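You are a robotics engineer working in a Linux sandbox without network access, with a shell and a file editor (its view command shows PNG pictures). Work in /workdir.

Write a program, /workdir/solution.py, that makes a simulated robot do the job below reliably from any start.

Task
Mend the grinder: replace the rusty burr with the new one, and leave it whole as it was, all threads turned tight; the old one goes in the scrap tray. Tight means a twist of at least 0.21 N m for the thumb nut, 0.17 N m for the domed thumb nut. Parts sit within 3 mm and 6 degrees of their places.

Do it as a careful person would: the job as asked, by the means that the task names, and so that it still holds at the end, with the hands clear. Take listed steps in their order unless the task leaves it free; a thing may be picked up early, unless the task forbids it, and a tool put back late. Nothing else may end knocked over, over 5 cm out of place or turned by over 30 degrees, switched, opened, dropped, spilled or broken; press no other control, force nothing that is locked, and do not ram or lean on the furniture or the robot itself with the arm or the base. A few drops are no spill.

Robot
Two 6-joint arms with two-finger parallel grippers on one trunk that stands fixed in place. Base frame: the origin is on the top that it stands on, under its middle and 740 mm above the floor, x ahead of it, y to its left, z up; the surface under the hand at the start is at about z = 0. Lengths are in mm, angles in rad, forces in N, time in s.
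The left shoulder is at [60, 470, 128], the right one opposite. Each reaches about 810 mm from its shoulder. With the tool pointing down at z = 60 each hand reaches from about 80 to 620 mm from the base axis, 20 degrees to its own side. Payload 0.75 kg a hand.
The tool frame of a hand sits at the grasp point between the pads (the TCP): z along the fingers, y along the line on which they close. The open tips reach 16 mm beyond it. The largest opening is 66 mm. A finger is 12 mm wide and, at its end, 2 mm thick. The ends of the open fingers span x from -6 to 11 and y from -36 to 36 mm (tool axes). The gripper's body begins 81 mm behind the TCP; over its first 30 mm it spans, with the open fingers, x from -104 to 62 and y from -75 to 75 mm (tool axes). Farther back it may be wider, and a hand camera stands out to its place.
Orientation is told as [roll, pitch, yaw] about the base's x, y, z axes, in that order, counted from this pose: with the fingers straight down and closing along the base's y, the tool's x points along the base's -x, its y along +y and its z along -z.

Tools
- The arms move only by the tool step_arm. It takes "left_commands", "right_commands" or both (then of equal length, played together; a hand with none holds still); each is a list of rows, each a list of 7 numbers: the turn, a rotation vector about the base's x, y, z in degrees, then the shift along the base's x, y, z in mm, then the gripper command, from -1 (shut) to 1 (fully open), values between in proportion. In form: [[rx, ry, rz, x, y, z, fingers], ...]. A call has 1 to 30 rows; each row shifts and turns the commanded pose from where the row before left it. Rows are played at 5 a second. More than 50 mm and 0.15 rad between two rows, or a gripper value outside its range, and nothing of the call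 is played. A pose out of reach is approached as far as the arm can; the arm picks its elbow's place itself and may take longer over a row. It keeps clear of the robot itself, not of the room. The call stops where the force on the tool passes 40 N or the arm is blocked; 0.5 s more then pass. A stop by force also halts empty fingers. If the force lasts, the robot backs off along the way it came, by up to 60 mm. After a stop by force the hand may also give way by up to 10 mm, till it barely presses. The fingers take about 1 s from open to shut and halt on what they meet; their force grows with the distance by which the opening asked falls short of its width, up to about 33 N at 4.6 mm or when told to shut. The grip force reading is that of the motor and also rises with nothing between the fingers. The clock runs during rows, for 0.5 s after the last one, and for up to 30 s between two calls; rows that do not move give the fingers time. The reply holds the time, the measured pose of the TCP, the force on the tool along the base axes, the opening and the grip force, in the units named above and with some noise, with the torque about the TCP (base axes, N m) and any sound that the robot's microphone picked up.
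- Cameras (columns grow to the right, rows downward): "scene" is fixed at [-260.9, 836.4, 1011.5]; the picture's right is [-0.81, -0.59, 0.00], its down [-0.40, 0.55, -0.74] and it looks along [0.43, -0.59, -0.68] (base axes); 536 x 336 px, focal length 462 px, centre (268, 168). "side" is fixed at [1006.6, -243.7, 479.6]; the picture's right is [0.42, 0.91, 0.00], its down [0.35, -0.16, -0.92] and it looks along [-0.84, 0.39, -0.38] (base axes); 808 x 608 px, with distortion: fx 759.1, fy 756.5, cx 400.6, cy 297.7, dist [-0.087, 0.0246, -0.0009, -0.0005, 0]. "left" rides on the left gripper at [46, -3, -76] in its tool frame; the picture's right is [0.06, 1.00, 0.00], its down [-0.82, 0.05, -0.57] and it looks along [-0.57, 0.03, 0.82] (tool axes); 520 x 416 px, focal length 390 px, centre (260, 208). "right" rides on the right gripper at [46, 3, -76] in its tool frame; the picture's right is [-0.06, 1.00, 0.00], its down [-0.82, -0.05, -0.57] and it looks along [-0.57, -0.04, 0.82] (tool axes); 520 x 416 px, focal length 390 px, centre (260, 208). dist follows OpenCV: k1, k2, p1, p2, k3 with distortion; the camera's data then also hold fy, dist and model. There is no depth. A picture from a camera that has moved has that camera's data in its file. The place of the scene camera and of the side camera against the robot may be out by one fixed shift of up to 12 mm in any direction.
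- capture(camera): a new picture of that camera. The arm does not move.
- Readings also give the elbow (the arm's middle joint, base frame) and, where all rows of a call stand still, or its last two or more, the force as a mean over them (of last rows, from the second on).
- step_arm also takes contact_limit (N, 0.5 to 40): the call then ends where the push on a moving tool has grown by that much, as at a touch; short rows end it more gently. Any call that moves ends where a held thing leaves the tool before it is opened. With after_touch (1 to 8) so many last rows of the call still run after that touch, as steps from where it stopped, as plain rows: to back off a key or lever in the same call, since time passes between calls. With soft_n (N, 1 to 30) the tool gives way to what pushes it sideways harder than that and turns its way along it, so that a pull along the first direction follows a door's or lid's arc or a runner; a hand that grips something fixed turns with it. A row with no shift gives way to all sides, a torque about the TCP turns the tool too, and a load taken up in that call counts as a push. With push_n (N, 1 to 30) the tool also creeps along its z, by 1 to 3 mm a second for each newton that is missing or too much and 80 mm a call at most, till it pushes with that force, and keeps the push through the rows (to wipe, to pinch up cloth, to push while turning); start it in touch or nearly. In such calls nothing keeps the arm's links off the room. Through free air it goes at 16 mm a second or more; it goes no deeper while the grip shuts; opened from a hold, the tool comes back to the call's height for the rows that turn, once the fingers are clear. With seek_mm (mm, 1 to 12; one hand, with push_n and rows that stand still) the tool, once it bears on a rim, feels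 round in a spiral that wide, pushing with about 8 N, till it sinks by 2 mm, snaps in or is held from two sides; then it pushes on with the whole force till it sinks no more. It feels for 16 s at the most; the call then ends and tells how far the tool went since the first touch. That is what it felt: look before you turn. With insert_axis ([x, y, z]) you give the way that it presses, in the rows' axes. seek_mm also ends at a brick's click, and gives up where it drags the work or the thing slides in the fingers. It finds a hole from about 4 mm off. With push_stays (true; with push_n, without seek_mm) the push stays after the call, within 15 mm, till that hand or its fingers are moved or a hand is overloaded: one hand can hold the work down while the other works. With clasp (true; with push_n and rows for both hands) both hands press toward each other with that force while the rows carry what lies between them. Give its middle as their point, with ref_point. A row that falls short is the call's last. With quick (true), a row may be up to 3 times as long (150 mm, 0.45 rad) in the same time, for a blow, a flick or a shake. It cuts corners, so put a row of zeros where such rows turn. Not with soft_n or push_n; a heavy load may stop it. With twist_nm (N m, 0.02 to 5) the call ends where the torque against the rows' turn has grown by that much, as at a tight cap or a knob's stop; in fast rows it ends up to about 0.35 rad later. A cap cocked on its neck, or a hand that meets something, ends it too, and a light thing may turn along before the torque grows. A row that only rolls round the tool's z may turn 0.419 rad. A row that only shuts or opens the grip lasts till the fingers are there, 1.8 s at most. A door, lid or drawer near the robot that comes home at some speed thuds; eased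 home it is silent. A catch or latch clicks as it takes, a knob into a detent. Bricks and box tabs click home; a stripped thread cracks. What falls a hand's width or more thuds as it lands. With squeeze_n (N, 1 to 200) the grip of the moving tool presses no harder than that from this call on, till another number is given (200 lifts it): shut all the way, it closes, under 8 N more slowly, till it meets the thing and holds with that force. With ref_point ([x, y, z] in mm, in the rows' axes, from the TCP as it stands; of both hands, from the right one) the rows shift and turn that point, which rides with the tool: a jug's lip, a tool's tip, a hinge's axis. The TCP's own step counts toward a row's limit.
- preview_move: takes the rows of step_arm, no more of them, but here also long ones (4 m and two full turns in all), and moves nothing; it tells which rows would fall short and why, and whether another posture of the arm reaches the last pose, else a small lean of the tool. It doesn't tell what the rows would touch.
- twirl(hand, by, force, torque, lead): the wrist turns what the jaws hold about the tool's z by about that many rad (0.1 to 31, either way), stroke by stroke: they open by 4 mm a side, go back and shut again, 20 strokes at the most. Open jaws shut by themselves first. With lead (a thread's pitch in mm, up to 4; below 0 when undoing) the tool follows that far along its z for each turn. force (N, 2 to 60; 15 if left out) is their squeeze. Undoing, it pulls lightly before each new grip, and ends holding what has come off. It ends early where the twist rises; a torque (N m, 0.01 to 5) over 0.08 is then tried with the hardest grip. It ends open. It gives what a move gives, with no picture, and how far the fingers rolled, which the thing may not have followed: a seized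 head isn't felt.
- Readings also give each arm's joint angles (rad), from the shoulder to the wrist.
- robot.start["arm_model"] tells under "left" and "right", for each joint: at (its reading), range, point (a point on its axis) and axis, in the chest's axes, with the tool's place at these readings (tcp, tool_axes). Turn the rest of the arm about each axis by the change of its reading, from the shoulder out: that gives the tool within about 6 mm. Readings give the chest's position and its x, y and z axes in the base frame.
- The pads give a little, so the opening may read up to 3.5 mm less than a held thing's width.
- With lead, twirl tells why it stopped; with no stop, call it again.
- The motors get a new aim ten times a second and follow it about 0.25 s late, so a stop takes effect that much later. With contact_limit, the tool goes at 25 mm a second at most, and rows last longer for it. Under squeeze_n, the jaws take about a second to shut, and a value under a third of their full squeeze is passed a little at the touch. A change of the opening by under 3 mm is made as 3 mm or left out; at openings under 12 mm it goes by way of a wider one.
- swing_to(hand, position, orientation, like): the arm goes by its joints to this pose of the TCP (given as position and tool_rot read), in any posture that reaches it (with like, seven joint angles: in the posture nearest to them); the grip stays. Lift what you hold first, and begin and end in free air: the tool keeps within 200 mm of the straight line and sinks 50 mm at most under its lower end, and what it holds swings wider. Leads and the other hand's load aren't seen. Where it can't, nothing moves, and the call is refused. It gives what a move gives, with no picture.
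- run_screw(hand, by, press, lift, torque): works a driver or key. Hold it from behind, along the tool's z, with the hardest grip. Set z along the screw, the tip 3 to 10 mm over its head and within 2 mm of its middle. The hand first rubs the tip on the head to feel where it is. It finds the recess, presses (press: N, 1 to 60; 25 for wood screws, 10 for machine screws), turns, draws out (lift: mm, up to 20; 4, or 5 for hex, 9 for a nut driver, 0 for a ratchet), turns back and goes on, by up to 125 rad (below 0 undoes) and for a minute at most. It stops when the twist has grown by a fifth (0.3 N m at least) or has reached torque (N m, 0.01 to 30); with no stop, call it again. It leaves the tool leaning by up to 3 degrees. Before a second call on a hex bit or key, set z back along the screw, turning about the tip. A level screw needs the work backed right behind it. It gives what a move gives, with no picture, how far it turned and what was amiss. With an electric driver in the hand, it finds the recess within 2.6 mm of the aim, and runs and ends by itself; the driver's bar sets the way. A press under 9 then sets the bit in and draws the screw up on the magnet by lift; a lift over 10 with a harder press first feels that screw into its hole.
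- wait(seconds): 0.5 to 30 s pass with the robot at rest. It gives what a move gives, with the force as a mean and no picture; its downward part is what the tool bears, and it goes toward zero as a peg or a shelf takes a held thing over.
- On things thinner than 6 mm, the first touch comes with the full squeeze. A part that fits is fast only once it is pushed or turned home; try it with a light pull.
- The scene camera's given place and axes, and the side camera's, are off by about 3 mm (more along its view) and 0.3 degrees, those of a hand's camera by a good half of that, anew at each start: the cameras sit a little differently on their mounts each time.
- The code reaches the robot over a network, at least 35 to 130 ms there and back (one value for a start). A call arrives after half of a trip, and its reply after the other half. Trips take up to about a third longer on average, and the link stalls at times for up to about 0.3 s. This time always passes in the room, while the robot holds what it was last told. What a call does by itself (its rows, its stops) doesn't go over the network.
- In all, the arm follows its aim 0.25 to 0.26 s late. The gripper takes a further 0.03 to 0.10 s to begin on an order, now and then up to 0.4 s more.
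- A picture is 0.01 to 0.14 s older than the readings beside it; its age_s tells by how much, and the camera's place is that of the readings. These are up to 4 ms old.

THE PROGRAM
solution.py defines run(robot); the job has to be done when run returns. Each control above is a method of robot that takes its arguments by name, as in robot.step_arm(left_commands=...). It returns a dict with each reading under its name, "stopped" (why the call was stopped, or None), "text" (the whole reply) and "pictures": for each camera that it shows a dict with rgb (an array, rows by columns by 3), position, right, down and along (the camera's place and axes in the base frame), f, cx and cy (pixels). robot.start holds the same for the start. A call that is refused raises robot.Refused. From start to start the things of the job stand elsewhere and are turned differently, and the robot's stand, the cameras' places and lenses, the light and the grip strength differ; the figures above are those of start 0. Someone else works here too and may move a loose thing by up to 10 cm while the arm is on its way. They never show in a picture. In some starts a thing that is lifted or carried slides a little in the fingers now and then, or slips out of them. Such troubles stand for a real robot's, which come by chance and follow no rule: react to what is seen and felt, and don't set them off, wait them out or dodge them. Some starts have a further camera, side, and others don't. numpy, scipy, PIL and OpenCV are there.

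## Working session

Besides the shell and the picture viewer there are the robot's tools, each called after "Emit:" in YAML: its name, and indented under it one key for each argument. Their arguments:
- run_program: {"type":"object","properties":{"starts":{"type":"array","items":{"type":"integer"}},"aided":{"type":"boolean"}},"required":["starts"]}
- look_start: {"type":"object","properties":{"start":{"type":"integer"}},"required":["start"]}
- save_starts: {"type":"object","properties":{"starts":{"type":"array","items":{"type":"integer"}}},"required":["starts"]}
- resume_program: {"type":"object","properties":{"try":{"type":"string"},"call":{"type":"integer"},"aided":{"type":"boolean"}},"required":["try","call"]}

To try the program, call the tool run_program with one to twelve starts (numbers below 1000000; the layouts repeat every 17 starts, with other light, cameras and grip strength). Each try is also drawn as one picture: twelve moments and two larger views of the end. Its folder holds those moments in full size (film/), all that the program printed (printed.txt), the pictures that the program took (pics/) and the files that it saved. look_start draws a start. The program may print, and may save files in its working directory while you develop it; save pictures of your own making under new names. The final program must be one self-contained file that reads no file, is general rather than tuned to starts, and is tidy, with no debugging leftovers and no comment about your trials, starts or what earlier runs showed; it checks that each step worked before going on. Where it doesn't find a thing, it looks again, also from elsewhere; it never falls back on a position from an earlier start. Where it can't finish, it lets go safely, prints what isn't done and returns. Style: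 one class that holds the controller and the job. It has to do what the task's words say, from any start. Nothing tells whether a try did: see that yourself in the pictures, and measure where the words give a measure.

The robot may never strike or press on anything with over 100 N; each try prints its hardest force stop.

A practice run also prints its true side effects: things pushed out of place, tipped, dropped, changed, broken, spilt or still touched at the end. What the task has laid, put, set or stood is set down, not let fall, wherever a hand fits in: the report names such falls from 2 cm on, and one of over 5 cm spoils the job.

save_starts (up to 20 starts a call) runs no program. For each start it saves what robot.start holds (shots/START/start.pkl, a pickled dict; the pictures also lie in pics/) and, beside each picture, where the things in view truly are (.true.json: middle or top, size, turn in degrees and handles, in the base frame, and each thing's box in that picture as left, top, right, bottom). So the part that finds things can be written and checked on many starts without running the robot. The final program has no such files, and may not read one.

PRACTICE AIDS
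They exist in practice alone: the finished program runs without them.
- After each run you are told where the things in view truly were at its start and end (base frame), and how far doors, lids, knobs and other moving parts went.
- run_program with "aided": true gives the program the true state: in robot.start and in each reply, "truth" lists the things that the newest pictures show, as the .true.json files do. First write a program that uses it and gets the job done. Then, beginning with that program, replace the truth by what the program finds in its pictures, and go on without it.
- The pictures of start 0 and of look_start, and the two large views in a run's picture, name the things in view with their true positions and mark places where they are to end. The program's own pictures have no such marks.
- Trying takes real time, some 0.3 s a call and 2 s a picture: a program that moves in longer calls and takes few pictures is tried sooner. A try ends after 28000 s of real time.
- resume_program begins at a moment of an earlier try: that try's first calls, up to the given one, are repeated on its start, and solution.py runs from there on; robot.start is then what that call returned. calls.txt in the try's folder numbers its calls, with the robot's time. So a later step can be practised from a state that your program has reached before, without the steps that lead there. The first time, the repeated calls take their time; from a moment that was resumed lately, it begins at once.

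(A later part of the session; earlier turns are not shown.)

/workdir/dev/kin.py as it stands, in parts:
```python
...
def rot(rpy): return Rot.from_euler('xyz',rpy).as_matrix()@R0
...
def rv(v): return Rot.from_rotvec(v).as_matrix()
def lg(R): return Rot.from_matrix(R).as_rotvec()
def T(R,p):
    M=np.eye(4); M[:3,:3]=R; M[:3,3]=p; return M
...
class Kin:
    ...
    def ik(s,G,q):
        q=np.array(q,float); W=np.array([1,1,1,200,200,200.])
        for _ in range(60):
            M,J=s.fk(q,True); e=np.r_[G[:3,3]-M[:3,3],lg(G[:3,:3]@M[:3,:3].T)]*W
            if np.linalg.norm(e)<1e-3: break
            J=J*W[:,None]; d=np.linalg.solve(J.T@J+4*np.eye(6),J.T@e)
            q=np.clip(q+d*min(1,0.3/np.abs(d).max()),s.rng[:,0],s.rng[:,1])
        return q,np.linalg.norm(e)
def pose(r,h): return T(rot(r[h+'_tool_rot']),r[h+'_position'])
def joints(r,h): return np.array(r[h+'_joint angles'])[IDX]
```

View /workdir/v/a.png

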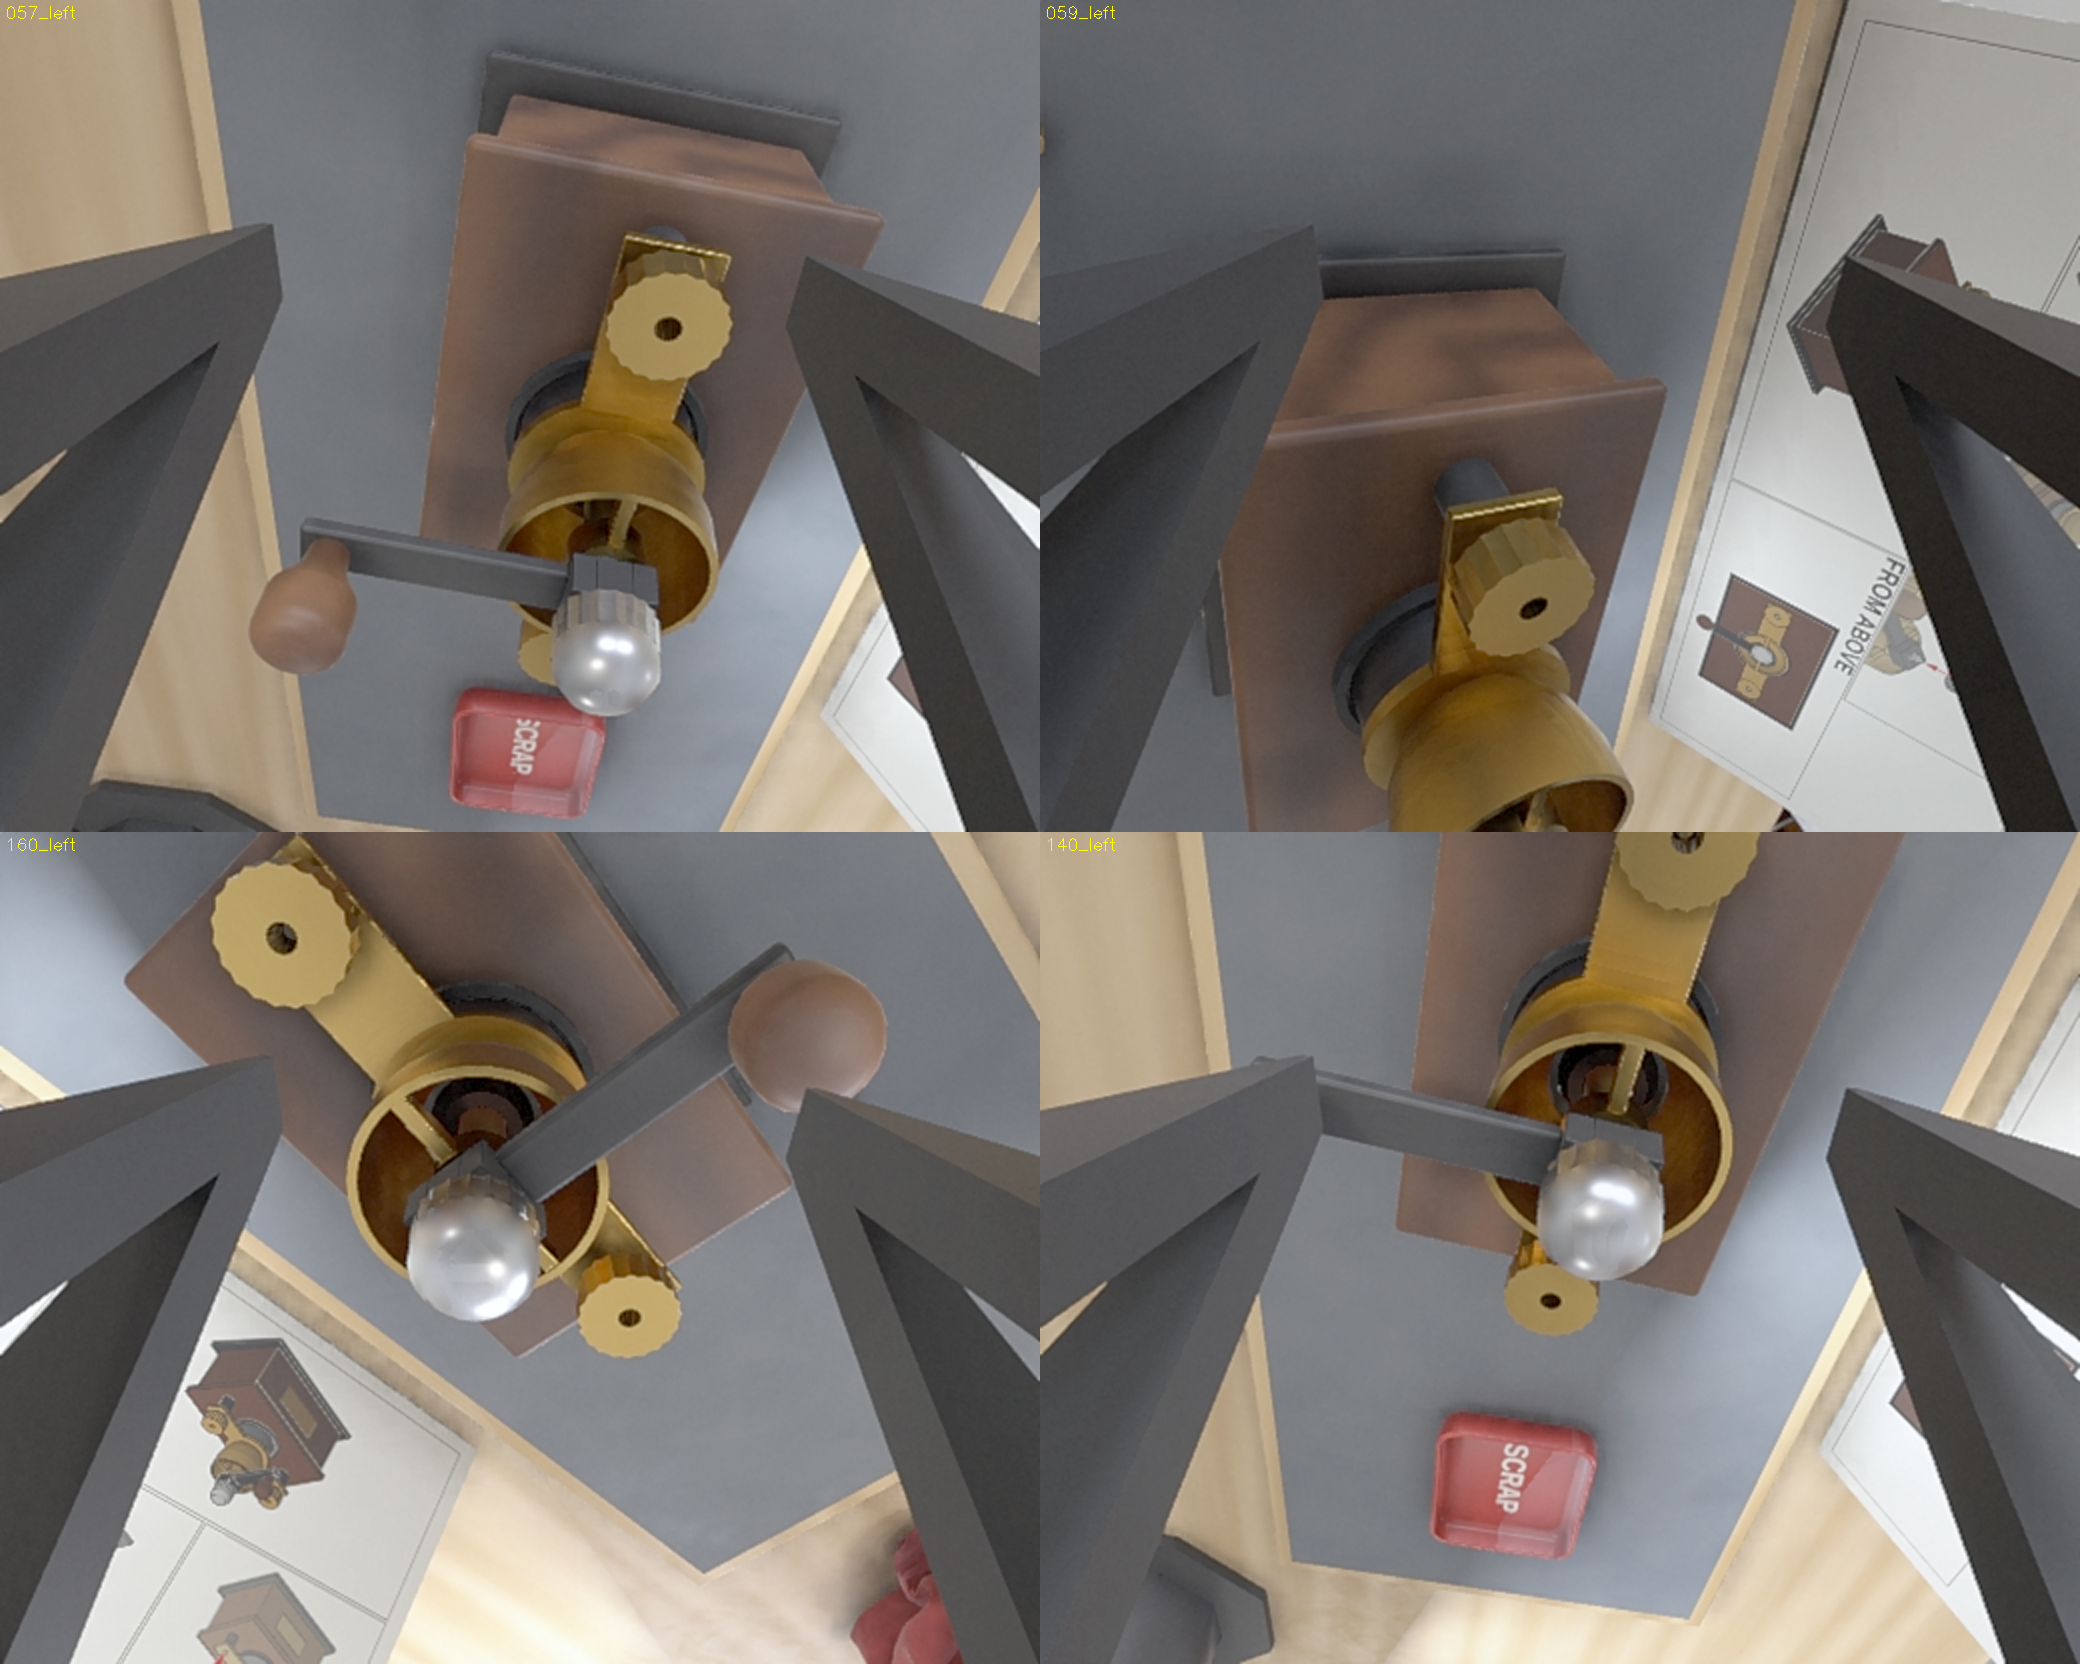

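```bash
cd /workdir; cat > dev/ba0.py <<'EOF'
import json,sys; sys.path.insert(0,'/workdir/dev')
from kin import *
from scipy.optimize import least_squares
np.set_printoptions(precision=2,suppress=True,linewidth=200)
def cam(f):
    j=json.load(open(f)); U,_,V=np.linalg.svd(np.array([j['right'],j['down'],j['along']]).T); return T(U@V,j['position'])
G=T(rv([0,0,np.radians(-95)]),[340,92,0])
def g(*p): return G[:3,:3]@np.array(p,float)+G[:3,3]
def pts(a):
    L,W,zl,zb,bl,bw,bx,by,zn=a
    return [('runs/002_start5/pics/057_left.json',(0,0),[(g(-64,0,zn),668,328),(g(-L,-W,zl),470,135),(g(-L,W,zl),882,215),(g(-90,-60,zb),491,53),(g(-90,60,zb),840,121),(g(-bl,-bw,zb),512,96),(g(-bl,bw,zb),803,150),((335-bx,30-by,20),317,815)]),
    ('runs/003_start5/pics/160_left.json',(0,832),[(g(64,0,zn),282,937),(g(-64,0,zn),629,1317),(g(L,W,zl),125,978),(g(-L,W,zl),520,1357),(g(-L,-W,zl),792,1184),((335+bx,30+by,20),704,1572)]),
    ('runs/003_start5/pics/140_left.json',(1040,832),[(g(-64,0,zn),1686,838),(g(64,0,zn),1550,1300),(g(L,-W,zl),1397,1227),(g(L,W,zl),1697,1294),((335-bx,30-by,20),1292,1561),((335+bx,30-by,20),1690,1619)]),
    ('runs/002_start5/pics/059_left.json',(1040,0),[(g(-64,0,zn),1533,607),(g(-L,W,zl),1664,383),(g(-90,60,zb),1563,253),(g(-bl,bw,zb),1537,290)])]
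def res(x):
    r=[]
    for i,(f,o,P) in enumerate(pts(x[:9])):
        C=cam(f); d=x[9+6*i:15+6*i]; R=rv(d[:3])@C[:3,:3]; p=C[:3,3]+d[3:]
        for X,u,v in P:
            c=R.T@(np.array(X)-p); r+=list(390.1*c[:2]/c[2]+[260,208]-(np.array([u,v])-o)/2)
        r+=list(d[3:]/50)
    r+=[(x[2]-89)*1,(x[8]-131)*2]
    return r
s=least_squares(res,np.r_[85,55,89,17,80,50,150,395,131,np.zeros(24)])
print(s.x[:9]); print(s.fun)
for i,(f,_,_) in enumerate(pts(s.x[:9])):
    d=s.x[9+6*i:15+6*i]; C=cam(f); tcp=C[:3,:3]@np.array([0.24,-5.4,88.6])
    print(np.degrees(d[:3]),d[3:],'tcp err',d[3:]+rv(d[:3])@tcp-tcp)
EOF
python3 dev/ba0.py
```

```text
[ 84.92  55.45  87.69  15.14  77.85  51.16 142.47 376.62 131.38]
[-0.23 -0.47  1.06  0.07  0.14  1.04 -0.41 -1.22  0.27  0.41 -0.75 -1.22 -0.87  1.12  1.17  0.46 -0.05  0.07  0.06  0.17  0.27 -0.41 -0.57 -0.24  0.34 -0.45 -0.34  1.03 -0.01 -0.26  0.27  0.04  0.1
  0.11  0.81  0.16 -0.07 -0.69 -0.64  0.04 -1.39  0.53  0.25  0.02  1.05 -0.05 -0.03  0.07  0.04  0.06  0.12 -0.19 -0.24  0.56  0.45 -0.43 -0.35  0.04  0.18  0.03 -1.31  0.75]
[-2.6   2.74  0.87] [-2.53  3.52  3.09] tcp err [-5.42  0.09  5.26]
[-2.35  2.78 -0.11] [2.05 5.11 5.63] tcp err [-1.6   1.91  2.79]
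[-2.35  2.95  0.46] [-1.64  3.73  2.09] tcp err [-5.1   0.69  3.88]
[-1.21  3.17 -0.4 ] [1.93 8.82 1.49] tcp err [-2.03  7.19  0.49]
```

```bash
cd /workdir; cat > dev/vis.py <<'EOF'
import sys; sys.path.insert(0,'/workdir/dev')
import cv2, json
from kin import *
from types import SimpleNamespace as NS
def unit(v):
    v=np.asarray(v,float); return v/np.maximum(np.linalg.norm(v,axis=-1,keepdims=True),1e-9)
def put(M,X): return np.asarray(X,float)@M[:3,:3].T+M[:3,3]
def inv(M): return T(M[:3,:3].T,-M[:3,:3].T@M[:3,3])
UP=np.array([0,0,1.])
# edge spec: (kind, args..., warm)
def trace(edge,eye,step):
    kind=edge[0]
    if kind=='line':
        a,b,out=(np.array(v,float) for v in edge[1:4])
        n=edge[5] if len(edge)>5 else max(2,int(np.linalg.norm(b-a)/step))
        X=a+(b-a)*((np.arange(n)+.5)/n)[:,None]
        return X,np.tile(unit(b-a),(n,1)),np.tile(out,(n,1))
    if kind=='circle':
        c,r=np.array(edge[1],float),edge[2]
        n=max(10,int(2*np.pi*abs(r)/step)) if len(edge)<5 else edge[4]; a=np.arange(n)*2*np.pi/n
        o=np.c_[np.cos(a),np.sin(a),0*a]
        return c+abs(r)*o,np.cross(UP,o),o*np.sign(r)
    if kind=='flank':
        c,(r0,z0),(r1,z1)=np.array([*edge[1],0.]),edge[2],edge[3]
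        e=eye-c; k=(r1-r0)/(z1-z0); cs=(r0+k*(e[2]-z0))/max(np.hypot(*e[:2]),1e-6)
        if abs(cs)>0.97: return (np.zeros((0,3)),)*3
        res=[]
        for s in (-1,1):
            a=np.arctan2(e[1],e[0])+s*np.arccos(cs); o=np.array([np.cos(a),np.sin(a),0])
            res.append(trace(('line',c+r0*o+z0*UP,c+r1*o+z1*UP,o-k*UP,0)+tuple(edge[5:]),eye,step))
        return [np.vstack(v) for v in zip(*res)]
def hidden(solids,X,eye):
    D=eye-X; L=np.linalg.norm(D,axis=1); D=D/L[:,None]; D[np.abs(D)<1e-9]=1e-9
    hit=np.zeros(len(X),bool)
    for s in solids:
        if s[0]=='box':
            a=(np.array(s[1])-X)/D; b=(np.array(s[2])-X)/D
            t0=np.minimum(a,b).max(1); t1=np.maximum(a,b).min(1)
        else:
            _,c,r,z0,z1=s
            P=X[:,:2]-c; A=(D[:,:2]**2).sum(1); B=(P*D[:,:2]).sum(1); q=B*B-A*((P*P).sum(1)-r*r)
            w=np.sqrt(np.maximum(q,0)); a=(z0-X[:,2])/D[:,2]; b=(z1-X[:,2])/D[:,2]
            t0=np.maximum((-B-w)/A,np.minimum(a,b)); t1=np.minimum((-B+w)/A,np.maximum(a,b))
        hit|=np.minimum(t1,L)>np.maximum(t0,0)+0.3
    return hit
def view(pic):
    rgb=pic['rgb'].astype(np.float32)
    f=np.dstack([np.sqrt(rgb.mean(2)+4)*0.25,np.log((rgb[...,0]+14)/(rgb[...,2]+14))])
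    f=cv2.GaussianBlur(f,(0,0),0.8)
    U,_,V=np.linalg.svd(np.array([pic['right'],pic['down'],pic['along']]).T)
    return NS(rgb=pic['rgb'],feat=f,C=T(U@V,pic['position']),f=pic['f'],c=np.array([pic['cx'],pic['cy']])-0.5)
def project(v,C,X):
    Y=put(inv(C),X); z=np.maximum(Y[:,2:],1e-3)
    return v.f*Y[:,:2]/z+v.c,Y[:,2]
def normals(v,C,X,t,o):
    u,_=project(v,C,X); d=unit(project(v,C,X+.1*t)[0]-u); n=np.c_[d[:,1],-d[:,0]]
    s=np.sign(((project(v,C,X+.1*o)[0]-u)*n).sum(1)); s[s==0]=1
    return u,n*s[:,None]
def sample(img,P):
    P=P.astype(np.float32); return cv2.remap(img,P[...,0],P[...,1],cv2.INTER_LINEAR,borderMode=cv2.BORDER_REPLICATE)
def search(v,u,n,warm,reach):
    s=np.arange(-reach-2,reach+3); t=np.c_[-n[:,1],n[:,0]]
    P=u[:,None]+s[None,:,None]*n[:,None]
    F=sum(sample(v.feat,P+k*t[:,None]) for k in (-1.5,0,1.5))/3
    g=(F[:,:-2]-F[:,2:])
    m=np.hypot(g[...,0],g[...,1])
    ok=(warm[:,None]==0)|(g[...,1]*warm[:,None]>0.02)
    a,b,c=m[:,:-2],m[:,1:-1],m[:,2:]
    peak=(b>=a)&(b>c)&ok[:,1:-1]
    off=s[2:-2]+np.clip(0.5*(a-c)/np.minimum(a-2*b+c,-1e-6),-.5,.5)
    return off,np.where(peak,np.clip((b-0.03)/0.15,0,1),0)
def load(f):
    j=json.load(open(f[:-4]+'.json')); j['rgb']=cv2.imread(f)[:,:,::-1].copy(); return j
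def draw(v,u,col=(0,255,0),im=None,s=2,gamma=0.65):
    if im is None: im=cv2.resize((255*(v.rgb[:,:,::-1]/255.)**gamma).astype(np.uint8),None,fx=s,fy=s,interpolation=cv2.INTER_CUBIC)
    for p in u:
        if np.abs(p).max()<5000: cv2.circle(im,tuple(int(round(a*16)) for a in (p+.5)*s-.5),14,col,-1,cv2.LINE_AA,4)
    return im
def tile(ims,out,cols=2):
    ims=list(ims)
    while len(ims)%cols: ims.append(ims[0]*0)
    cv2.imwrite(out,np.vstack([np.hstack(ims[r:r+cols]) for r in range(0,len(ims),cols)]))
def rect(a,b,z,warm,s=1,n=None,c=(0,0)):
    P=[(-a,-b),(a,-b),(a,b),(-a,b)]; O=[(0,-1,0),(1,0,0),(0,1,0),(-1,0,0)]
    return [('line',(P[i][0]+c[0],P[i][1]+c[1],z),(P[(i+1)%4][0]+c[0],P[(i+1)%4][1]+c[1],z),np.array(O[i])*s,warm)+((n[i%2],) if n else ()) for i in range(4)]
EOF
cat > dev/ba1.py <<'EOF'
from vis import *
import glob
np.set_printoptions(precision=2,suppress=True,linewidth=200)
files=sorted(glob.glob('runs/003_start5/pics/1*_left.png'))+['runs/002_start5/pics/0%s_left.png'%k for k in ('14','57','59')]
V=[view(load(f)) for f in files]
P0=dict(L=85,W=55,zl=88.5,nr=13.6,nh=2.7,nx=64,zn=131,hr=29,hi=26.5,zh=150,bx=149,by=394,zr=20,ew=13,el=77,ze=114,sr=31,zs=94,ox=0,oy=0,oyaw=0,n1x=0,n1y=0,n2x=0,n2y=0,hx=0,hy=0,zb=15,bl=78,bw=50)
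fixed=dict(zn=.05,nx=.05,zh=.05,zr=1,n1x=.3,n1y=.3,n2x=.3,n2y=.3,hx=.3,hy=.3,zl=3,ze=.3,zb=2)
keys=list(P0)
G=T(rv([0,0,np.radians(-95)]),[340,92,0])
def model(p):
    p=NS(**dict(zip(keys,p)))
    e=rect(p.L,p.W,p.zl,1,n=(50,32))
    for c in ((p.nx+p.n1x,p.n1y),(-p.nx+p.n2x,p.n2y)):
        e+=[('circle',(*c,p.zn),p.nr,0,32),('circle',(*c,p.zn),-p.nh,0,12)]
    e+=[('circle',(p.hx,p.hy,p.zh),p.hr,0,60),('circle',(p.hx,p.hy,p.zh),-p.hi,0,60),('circle',(0,0,p.zs),p.sr,-1,50)]
    e+=rect(p.el,p.ew,p.ze,1,n=(50,8),c=(p.hx,p.hy))+rect(p.bl,p.bw,p.zb,1,n=(30,20))
    sol=[('box',(-83,-53,12),(83,53,87)),('cyl',(0,0),27,90,149.5),('cyl',(64,0),12.5,114,130.5),('cyl',(-64,0),12.5,114,130.5),('cyl',(0,0),15,150,187),('box',(-9,-78,154),(9,0,161)),('cyl',(0,-70),12,160,190),('box',(-76,-12,110),(76,12,113))]
    b=rect(p.by,p.bx,p.zr,1,s=-1,n=(130,50))
    B=T(rv([0,0,np.radians(-90+p.oyaw)]),[335+p.ox,30+p.oy,0])
    return [(G,e,sol),(B,b,[])]
def points(p,C):
    out=[]
    for M,e,_ in model(p):
        eye=put(inv(M),C[:3,3])
        for k in e:
            X,t,o=trace(k,eye,3); w=k[{'line':4,'circle':3,'flank':4}[k[0]]]
            out.append((put(M,X),t@M[:3,:3].T,o@M[:3,:3].T,np.full(len(X),w)))
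    return [np.concatenate(a) for a in zip(*out)]
fing=np.zeros((416,520),np.uint8)
cv2.fillPoly(fing,[np.array([(0,125),(140,107),(146,150),(24,416),(0,416)]),np.array([(520,160),(401,123),(388,162),(484,416),(520,416)])],1)
def cam(v,d):
    C=v.C; tcp=put(C,[0.24,-5.4,88.6]); R=rv(d[:3]/200)
    return T(R@C[:3,:3],R@(C[:3,3]-tcp)+tcp+d[3:])
p=np.array([P0[k] for k in keys],float); p0=p.copy()
D=np.tile(np.r_[np.radians([-2.4,2.8,0.3])*200,-3,1,3],(len(V),1))
n=len(p)
for it,(sig,free) in enumerate([(10,0)]*4+[(6,0)]*4+[(4,1)]*4+[(2,1)]*4+[(1.2,1)]*6):
    H=np.zeros((n+6*len(V),)*2); g=np.zeros(len(H)); ims=[]; rms=[]
    for i,v in enumerate(V):
        C=cam(v,D[i]); X,t,o,w=points(p,C); u,nn=normals(v,C,X,t,o); z=project(v,C,X)[1]
        ok=(z>20)&(u>3).all(1)&(u<[516,412]).all(1)
        ok[ok]&=fing[u[ok,1].astype(int),u[ok,0].astype(int)]==0
        ok&=~hidden(model(p)[0][2],put(inv(G),X),put(inv(G),C[:3,3]))
        off,st=search(v,u[ok],nn[ok],w[ok],int(2.5*sig+1))
        k=st*np.exp(-off**2/2/sig**2); r=(k*off).sum(1)/(k.sum(1)+1e-9); wt=k.sum(1)/(k.sum(1)+0.15)
        J=np.zeros((ok.sum(),len(H)))
        for j in range(6):
            d=D[i].copy(); d[j]+=.01; J[:,n+6*i+j]=((project(v,cam(v,d),X[ok])[0]-u[ok])*nn[ok]).sum(1)/.01
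        if free:
          for j in range(n):
            q=p.copy(); q[j]+=.01; J[:,j]=((project(v,C,points(q,C)[0][ok])[0]-u[ok])*nn[ok]).sum(1)/.01
        H+=J.T@(J*wt[:,None]); g+=J.T@(wt*r); rms.append(np.sqrt((wt*r*r).sum()/wt.sum()))
        im=draw(v,u[ok][wt>.5],s=1.5) ; draw(v,u[ok][wt<=.5],(0,0,255),im,s=1.5); ims.append(im)
    pr=np.array([1/fixed.get(k,10)**2 for k in keys])*10
    H[:n,:n]+=np.diag(pr); g[:n]+=pr*(p0-p); H[n:,n:]+=np.eye(6*len(V))*sig**2*.1
    d=np.linalg.solve(H,g); p+=d[:n]; D+=d[n:].reshape(-1,6)
print(dict(zip(keys,p.round(2).tolist()))); print(np.array(rms))
for f,d in zip(files,D): print(f[-12:],np.degrees(d[:3]/200),d[3:])
tile([ims[i] for i in (1,3,5,7,11,12)],'v/a.png',3)
EOF
PYTHONPATH=dev python3 dev/ba1.py
```

```text
Traceback (most recent call last):
  File "/workdir/dev/ba1.py", line 1, in <module>
    from vis import *
  File "/workdir/dev/vis.py", line 2, in <module>
    import cv2, json
ModuleNotFoundError: No module named 'cv2'
```

View /workdir/v/a.png

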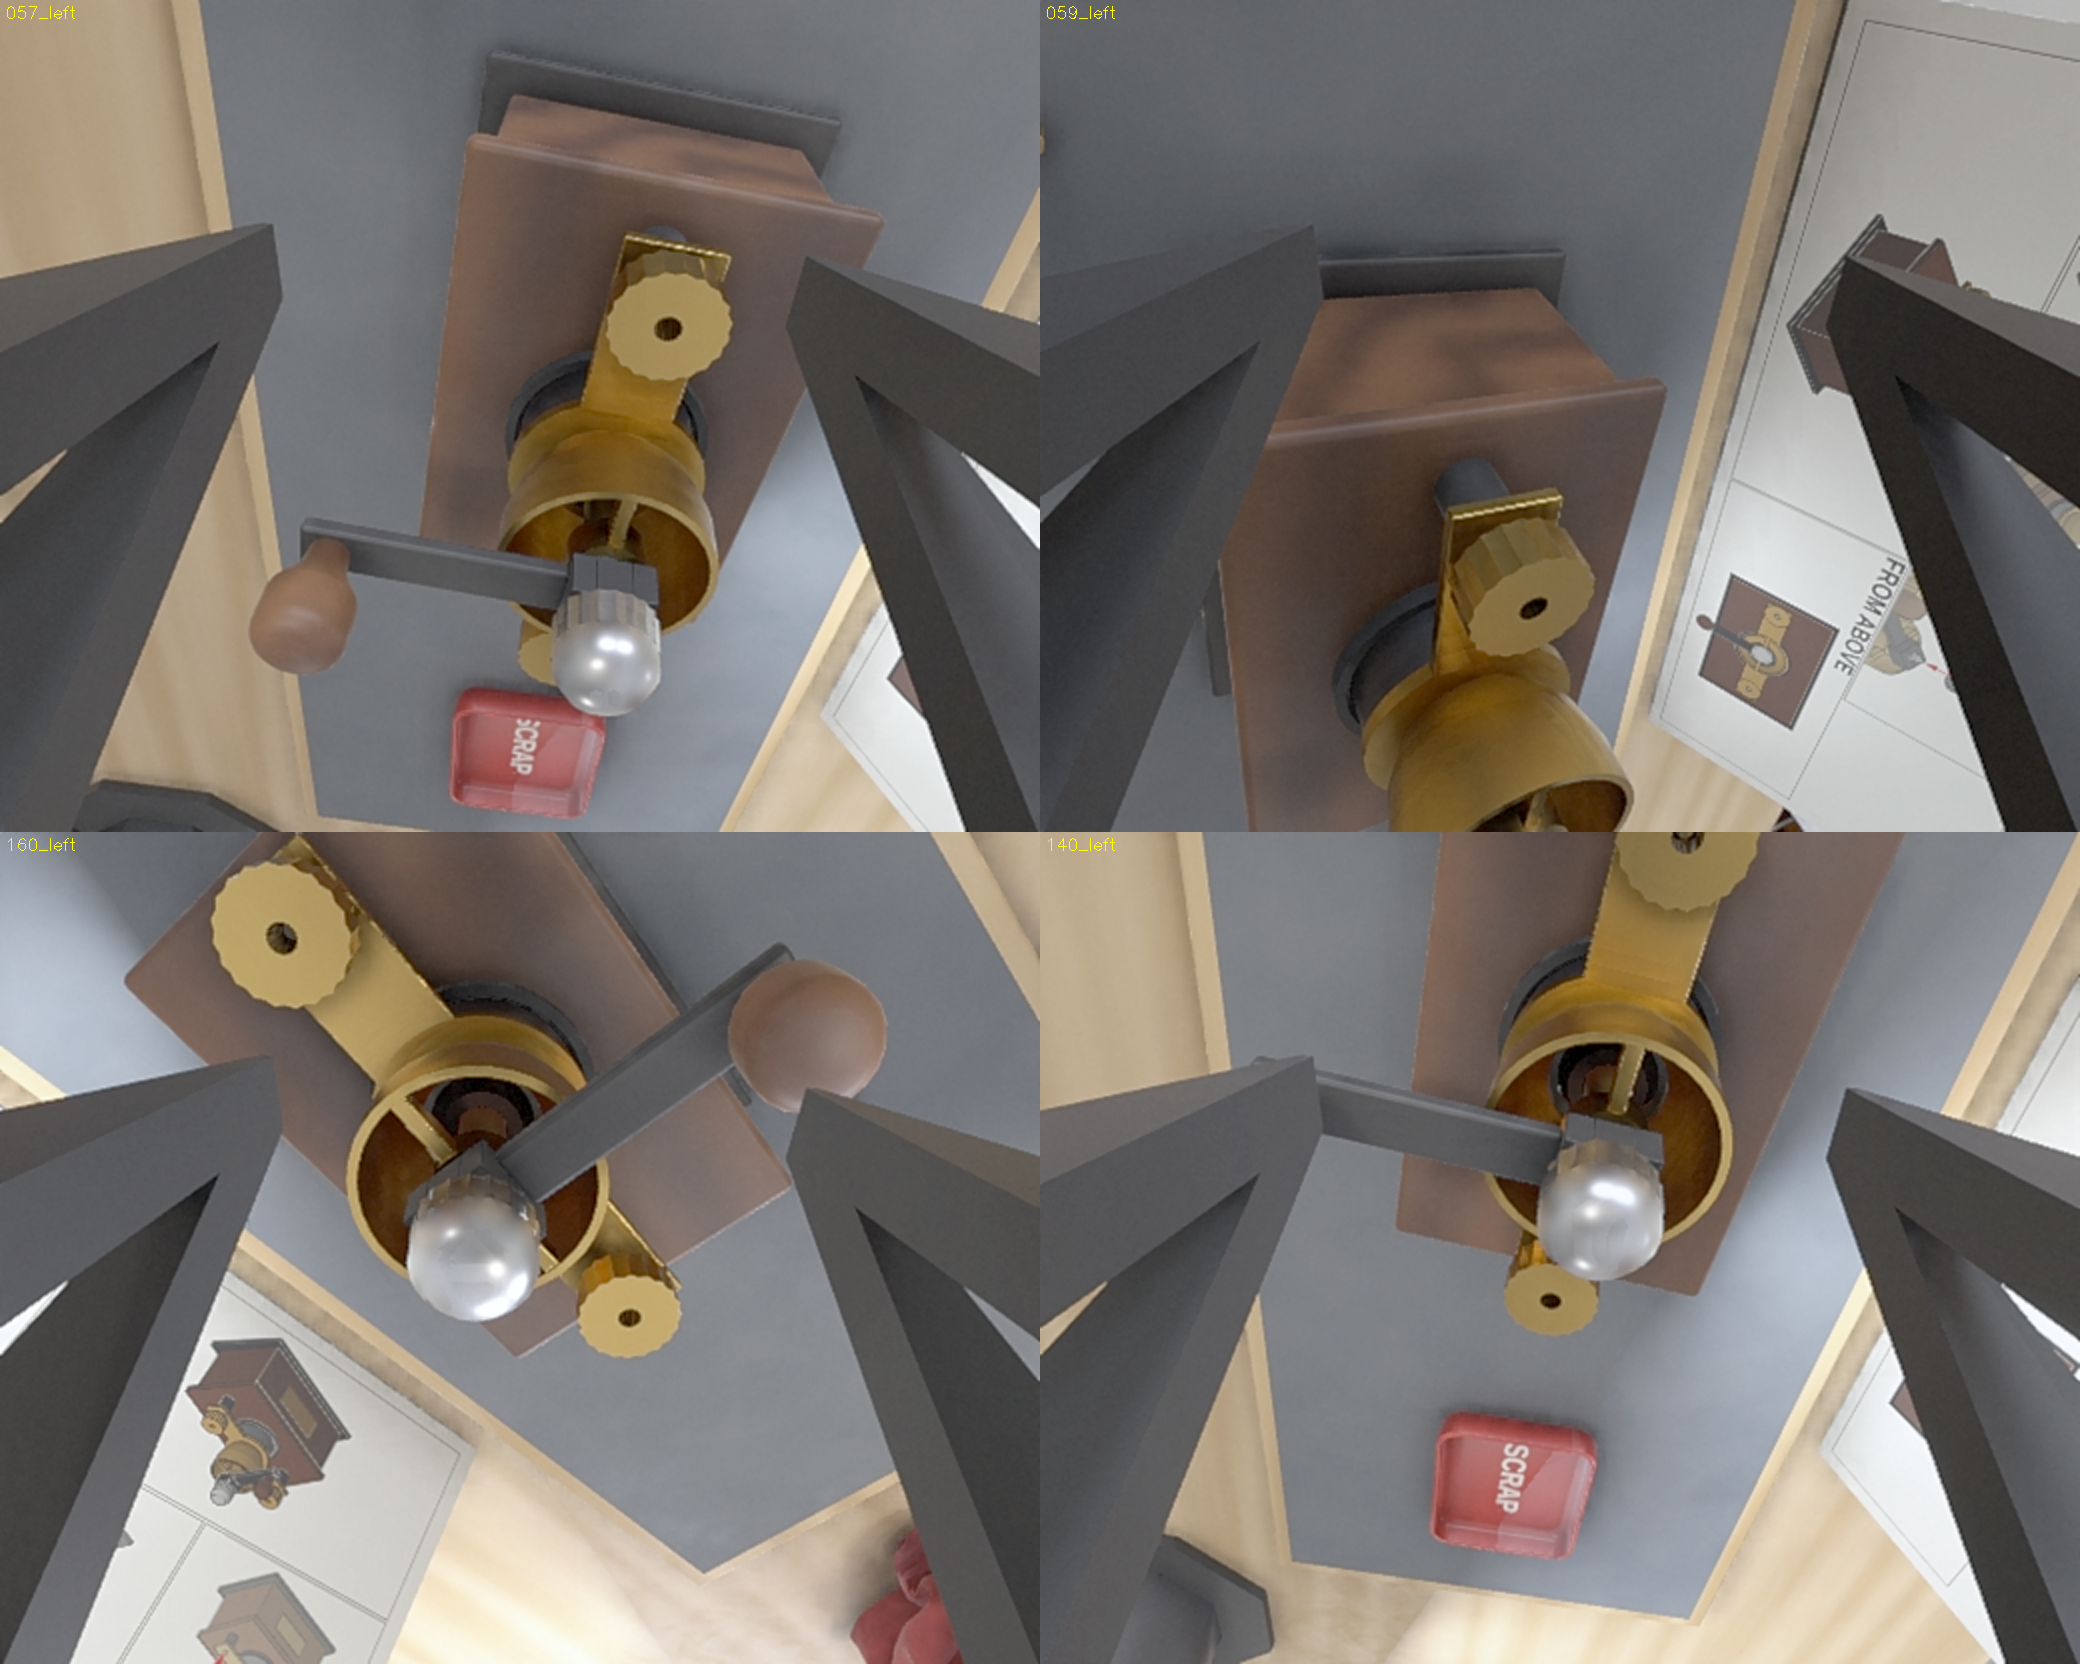

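```bash
cd /workdir; echo $PYTHONPATH; python3 dev/ba1.py
```

```text
{'L': 83.56, 'W': 55.56, 'zl': 89.01, 'nr': 14.13, 'nh': 2.97, 'nx': 64.0, 'zn': 131.0, 'hr': 29.05, 'hi': 26.69, 'zh': 150.0, 'bx': 141.63, 'by': 380.04, 'zr': 19.16, 'ew': 13.23, 'el': 76.71, 'ze': 114.03, 'sr': 31.7, 'zs': 90.34, 'ox': -0.02, 'oy': 2.67, 'oyaw': -0.47, 'n1x': -0.17, 'n1y': 0.16, 'n2x': -0.12, 'n2y': 0.16, 'hx': -0.05, 'hy': 0.12, 'zb': 15.0, 'bl': 78.0, 'bw': 50.0}
[0.29 0.31 0.37 0.37 0.35 0.46 0.37 0.36 0.26 0.33 0.35 0.42 0.57]
137_left.png [-2.27  2.75 -0.26] [-5.27  0.71  1.53]
140_left.png [-2.41  2.86  0.15] [-5.    0.41  2.07]
144_left.png [-2.15  2.55 -0.1 ] [-4.77 -0.61  0.98]
147_left.png [-2.16  2.58  0.27] [-4.62 -0.9   1.37]
150_left.png [-2.06  2.53 -0.16] [-3.1  -0.76  0.56]
154_left.png [-1.89  2.58  0.24] [-2.79 -0.85  0.77]
157_left.png [-2.    2.57 -0.27] [-1.54  0.94  0.24]
160_left.png [-1.73  2.65  0.07] [-1.1   0.86  0.17]
164_left.png [-1.9   2.89 -0.33] [-0.18  2.57  0.64]
167_left.png [-1.73  3.01 -0.32] [0.14 2.73 0.66]
014_left.png [-2.11  2.62  0.11] [-2.38 -0.79  1.25]
057_left.png [-2.71  2.62  0.59] [-5.14 -0.08  2.39]
059_left.png [-2.24  2.17  1.69] [-3.88  3.21 -4.96]
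```

View /workdir/v/a.png

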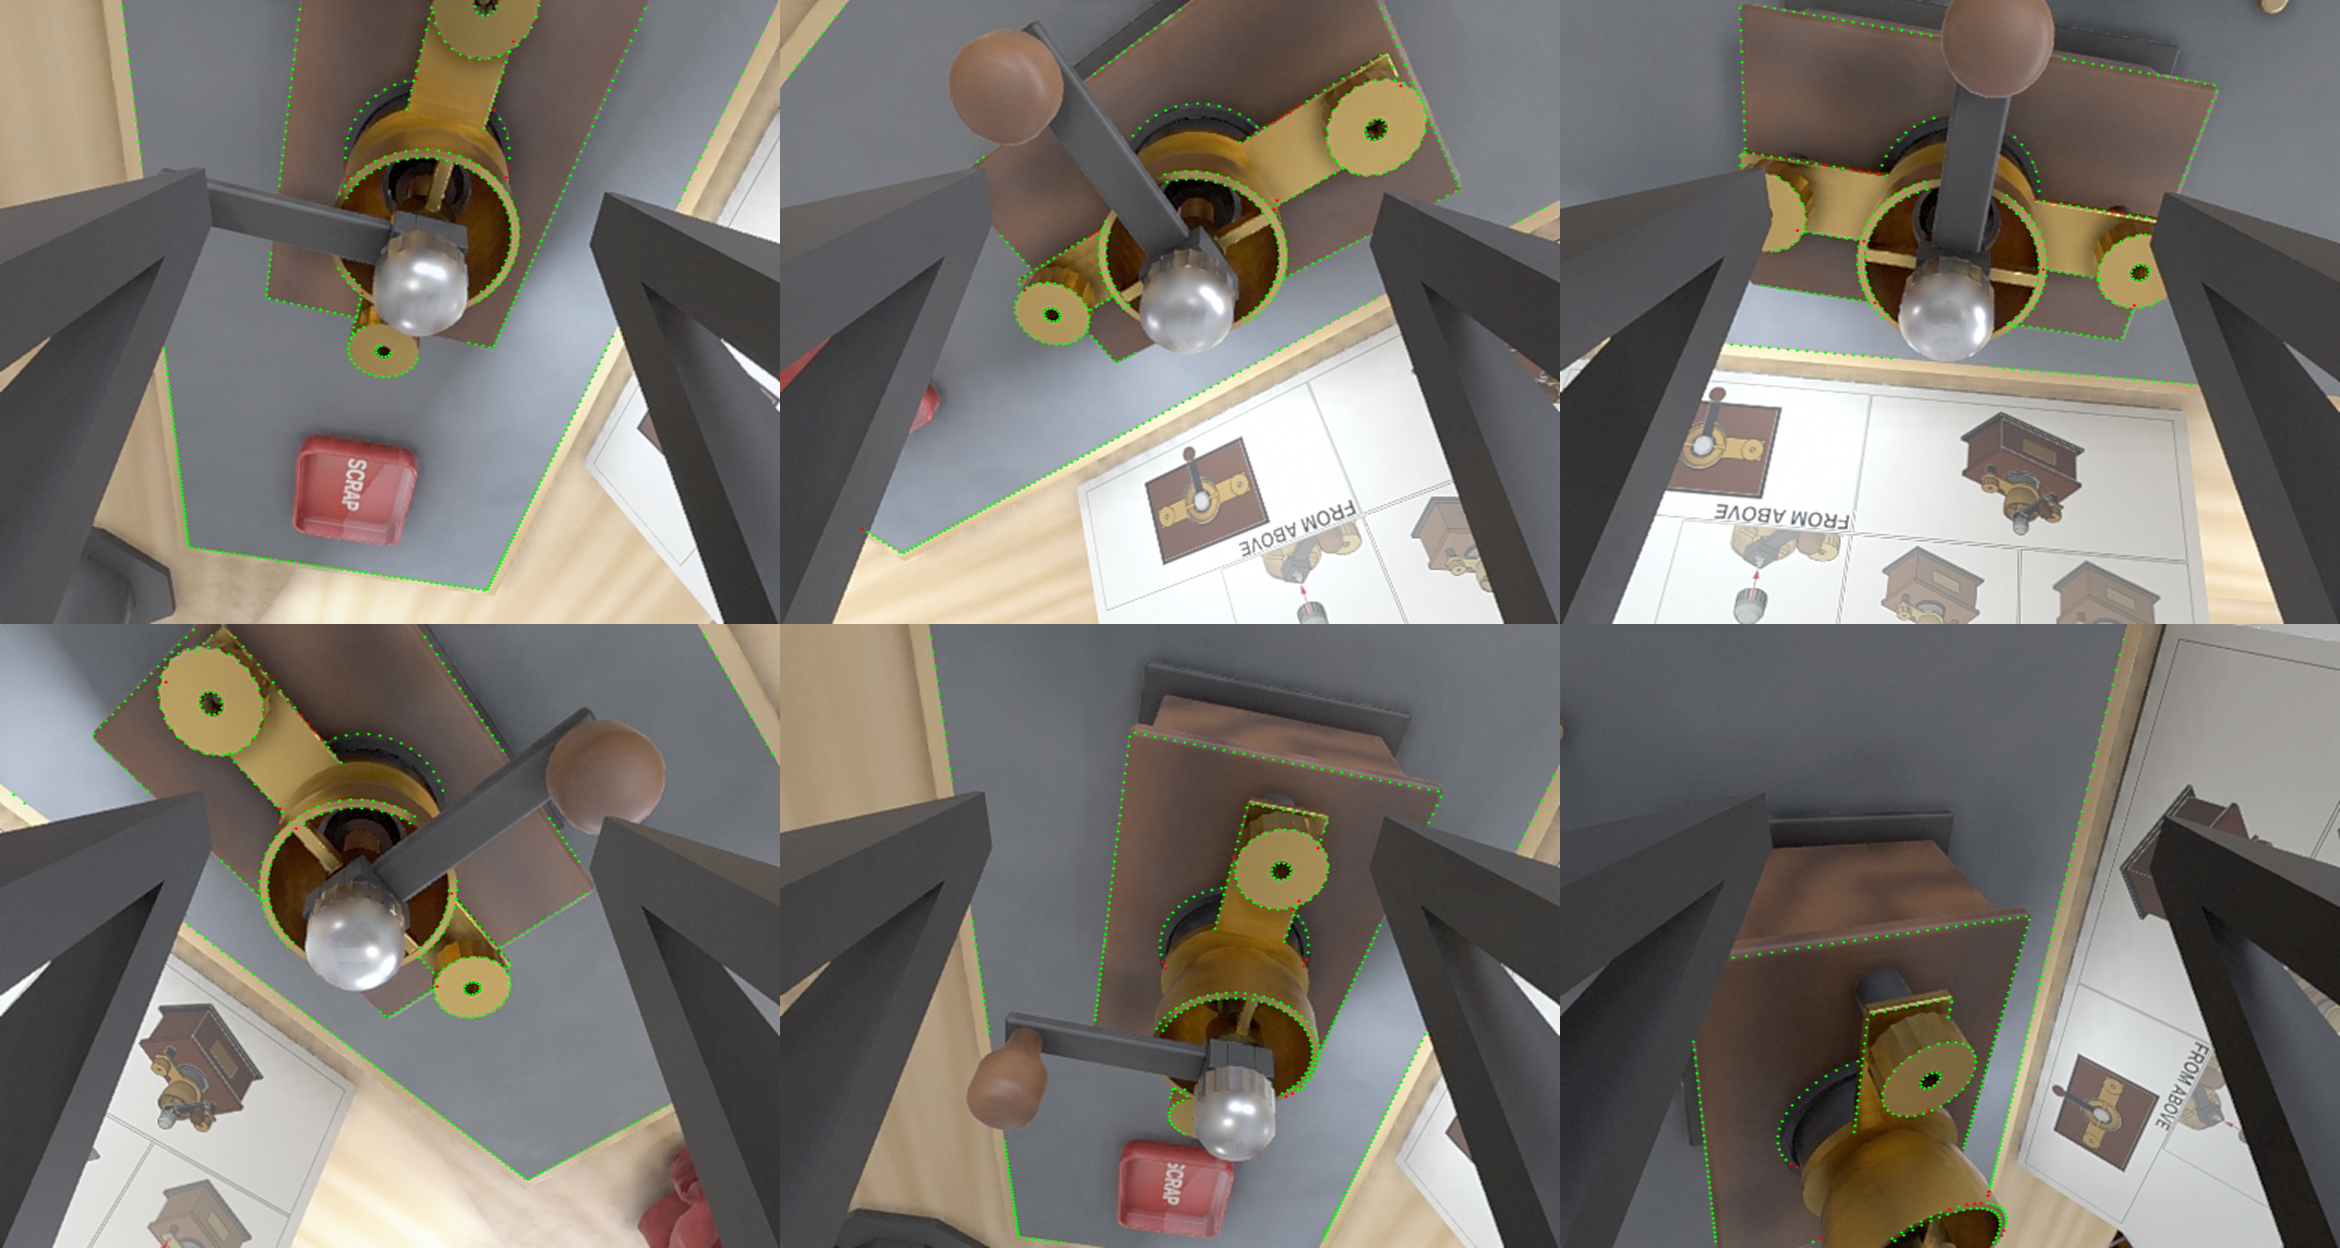

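```bash
cd /workdir; cat > solution.py <<'EOF'
import os, sys, pickle, time
sys.path.insert(0,'/workdir/dev')
from kin import *
np.set_printoptions(precision=1,suppress=True,linewidth=200)
def run(robot):
    shots=[]
    last=[robot.start]
    K={h:Kin(robot.start,h) for h in ('left','right')}
    cmd={h:pose(robot.start,h) for h in K}
    def step(h,G,g=1,v=30,still=0,n=None,tag=''):
        C=cmd[h]; w=lg(G[:3,:3]@C[:3,:3].T); d=G[:3,3]-C[:3,3]
        n=n or int(max(1,np.ceil(np.linalg.norm(d)/v),np.ceil(np.linalg.norm(w)/0.12)))
        rows=[list(np.degrees(w)/n)+list(d/n)+[g]]*n+[[0,0,0,0,0,0,g]]*still
        for k in range(0,len(rows),30):
            r=robot.step_arm(**{h+'_commands':[[float(x) for x in a] for a in rows[k:k+30]]})
        cmd[h]=G.copy(); last[0]=r
        if r['stopped']: print(r['text'])
        return r
    def cap(c):
        r=robot.capture(camera=c); shots.append((c,last[0],r)); return r
    g=[t for t in robot.start['truth'] if t['name']=='spice grinder body'][0]; gc=np.array(g['centre'][:2])
    for h,s in (('left',1),('right',-1)): step(h,T(rot([0,0,0]),[330,s*400,280]))
    for h,s in (('left',1),('right',-1)):
        step(h,T(rot([0,-0.2,0]),[380,s*400,240]))
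        for o in (1,0.5,0,-0.5,-0.9):
            r=step(h,cmd[h],g=o,still=3); cap(h); print(o,r[h+'_grip_width'])
        sh=np.array([60,s*470.])
        for x,y,z in ((250,330,200),(250,330,70),(400,330,70),(400,330,230),(330,230,230),(220,200,230),(300,100,230),(250,30,230),(330,230,260)):
            for dy in (-0.4,0.5):
                p=np.array([x,s*y,z]); d=gc-p[:2]
                if z<100 and np.linalg.norm(d)<200: continue
                yaw=np.clip(np.arctan2(d[1],d[0])+dy,-2.2,2.2)
                G=T(rot([0,0,yaw]),p)
                if K[h].ik(G,joints(last[0],h))[1]>0.1: print('skip',p); continue
                step(h,G,still=1); cap(h)
        step(h,T(rot([0,0,0]),[330,s*400,280]))
    pickle.dump((robot.start,shots),open('log.pkl','wb'))
EOF
```

```text
(no output)
```

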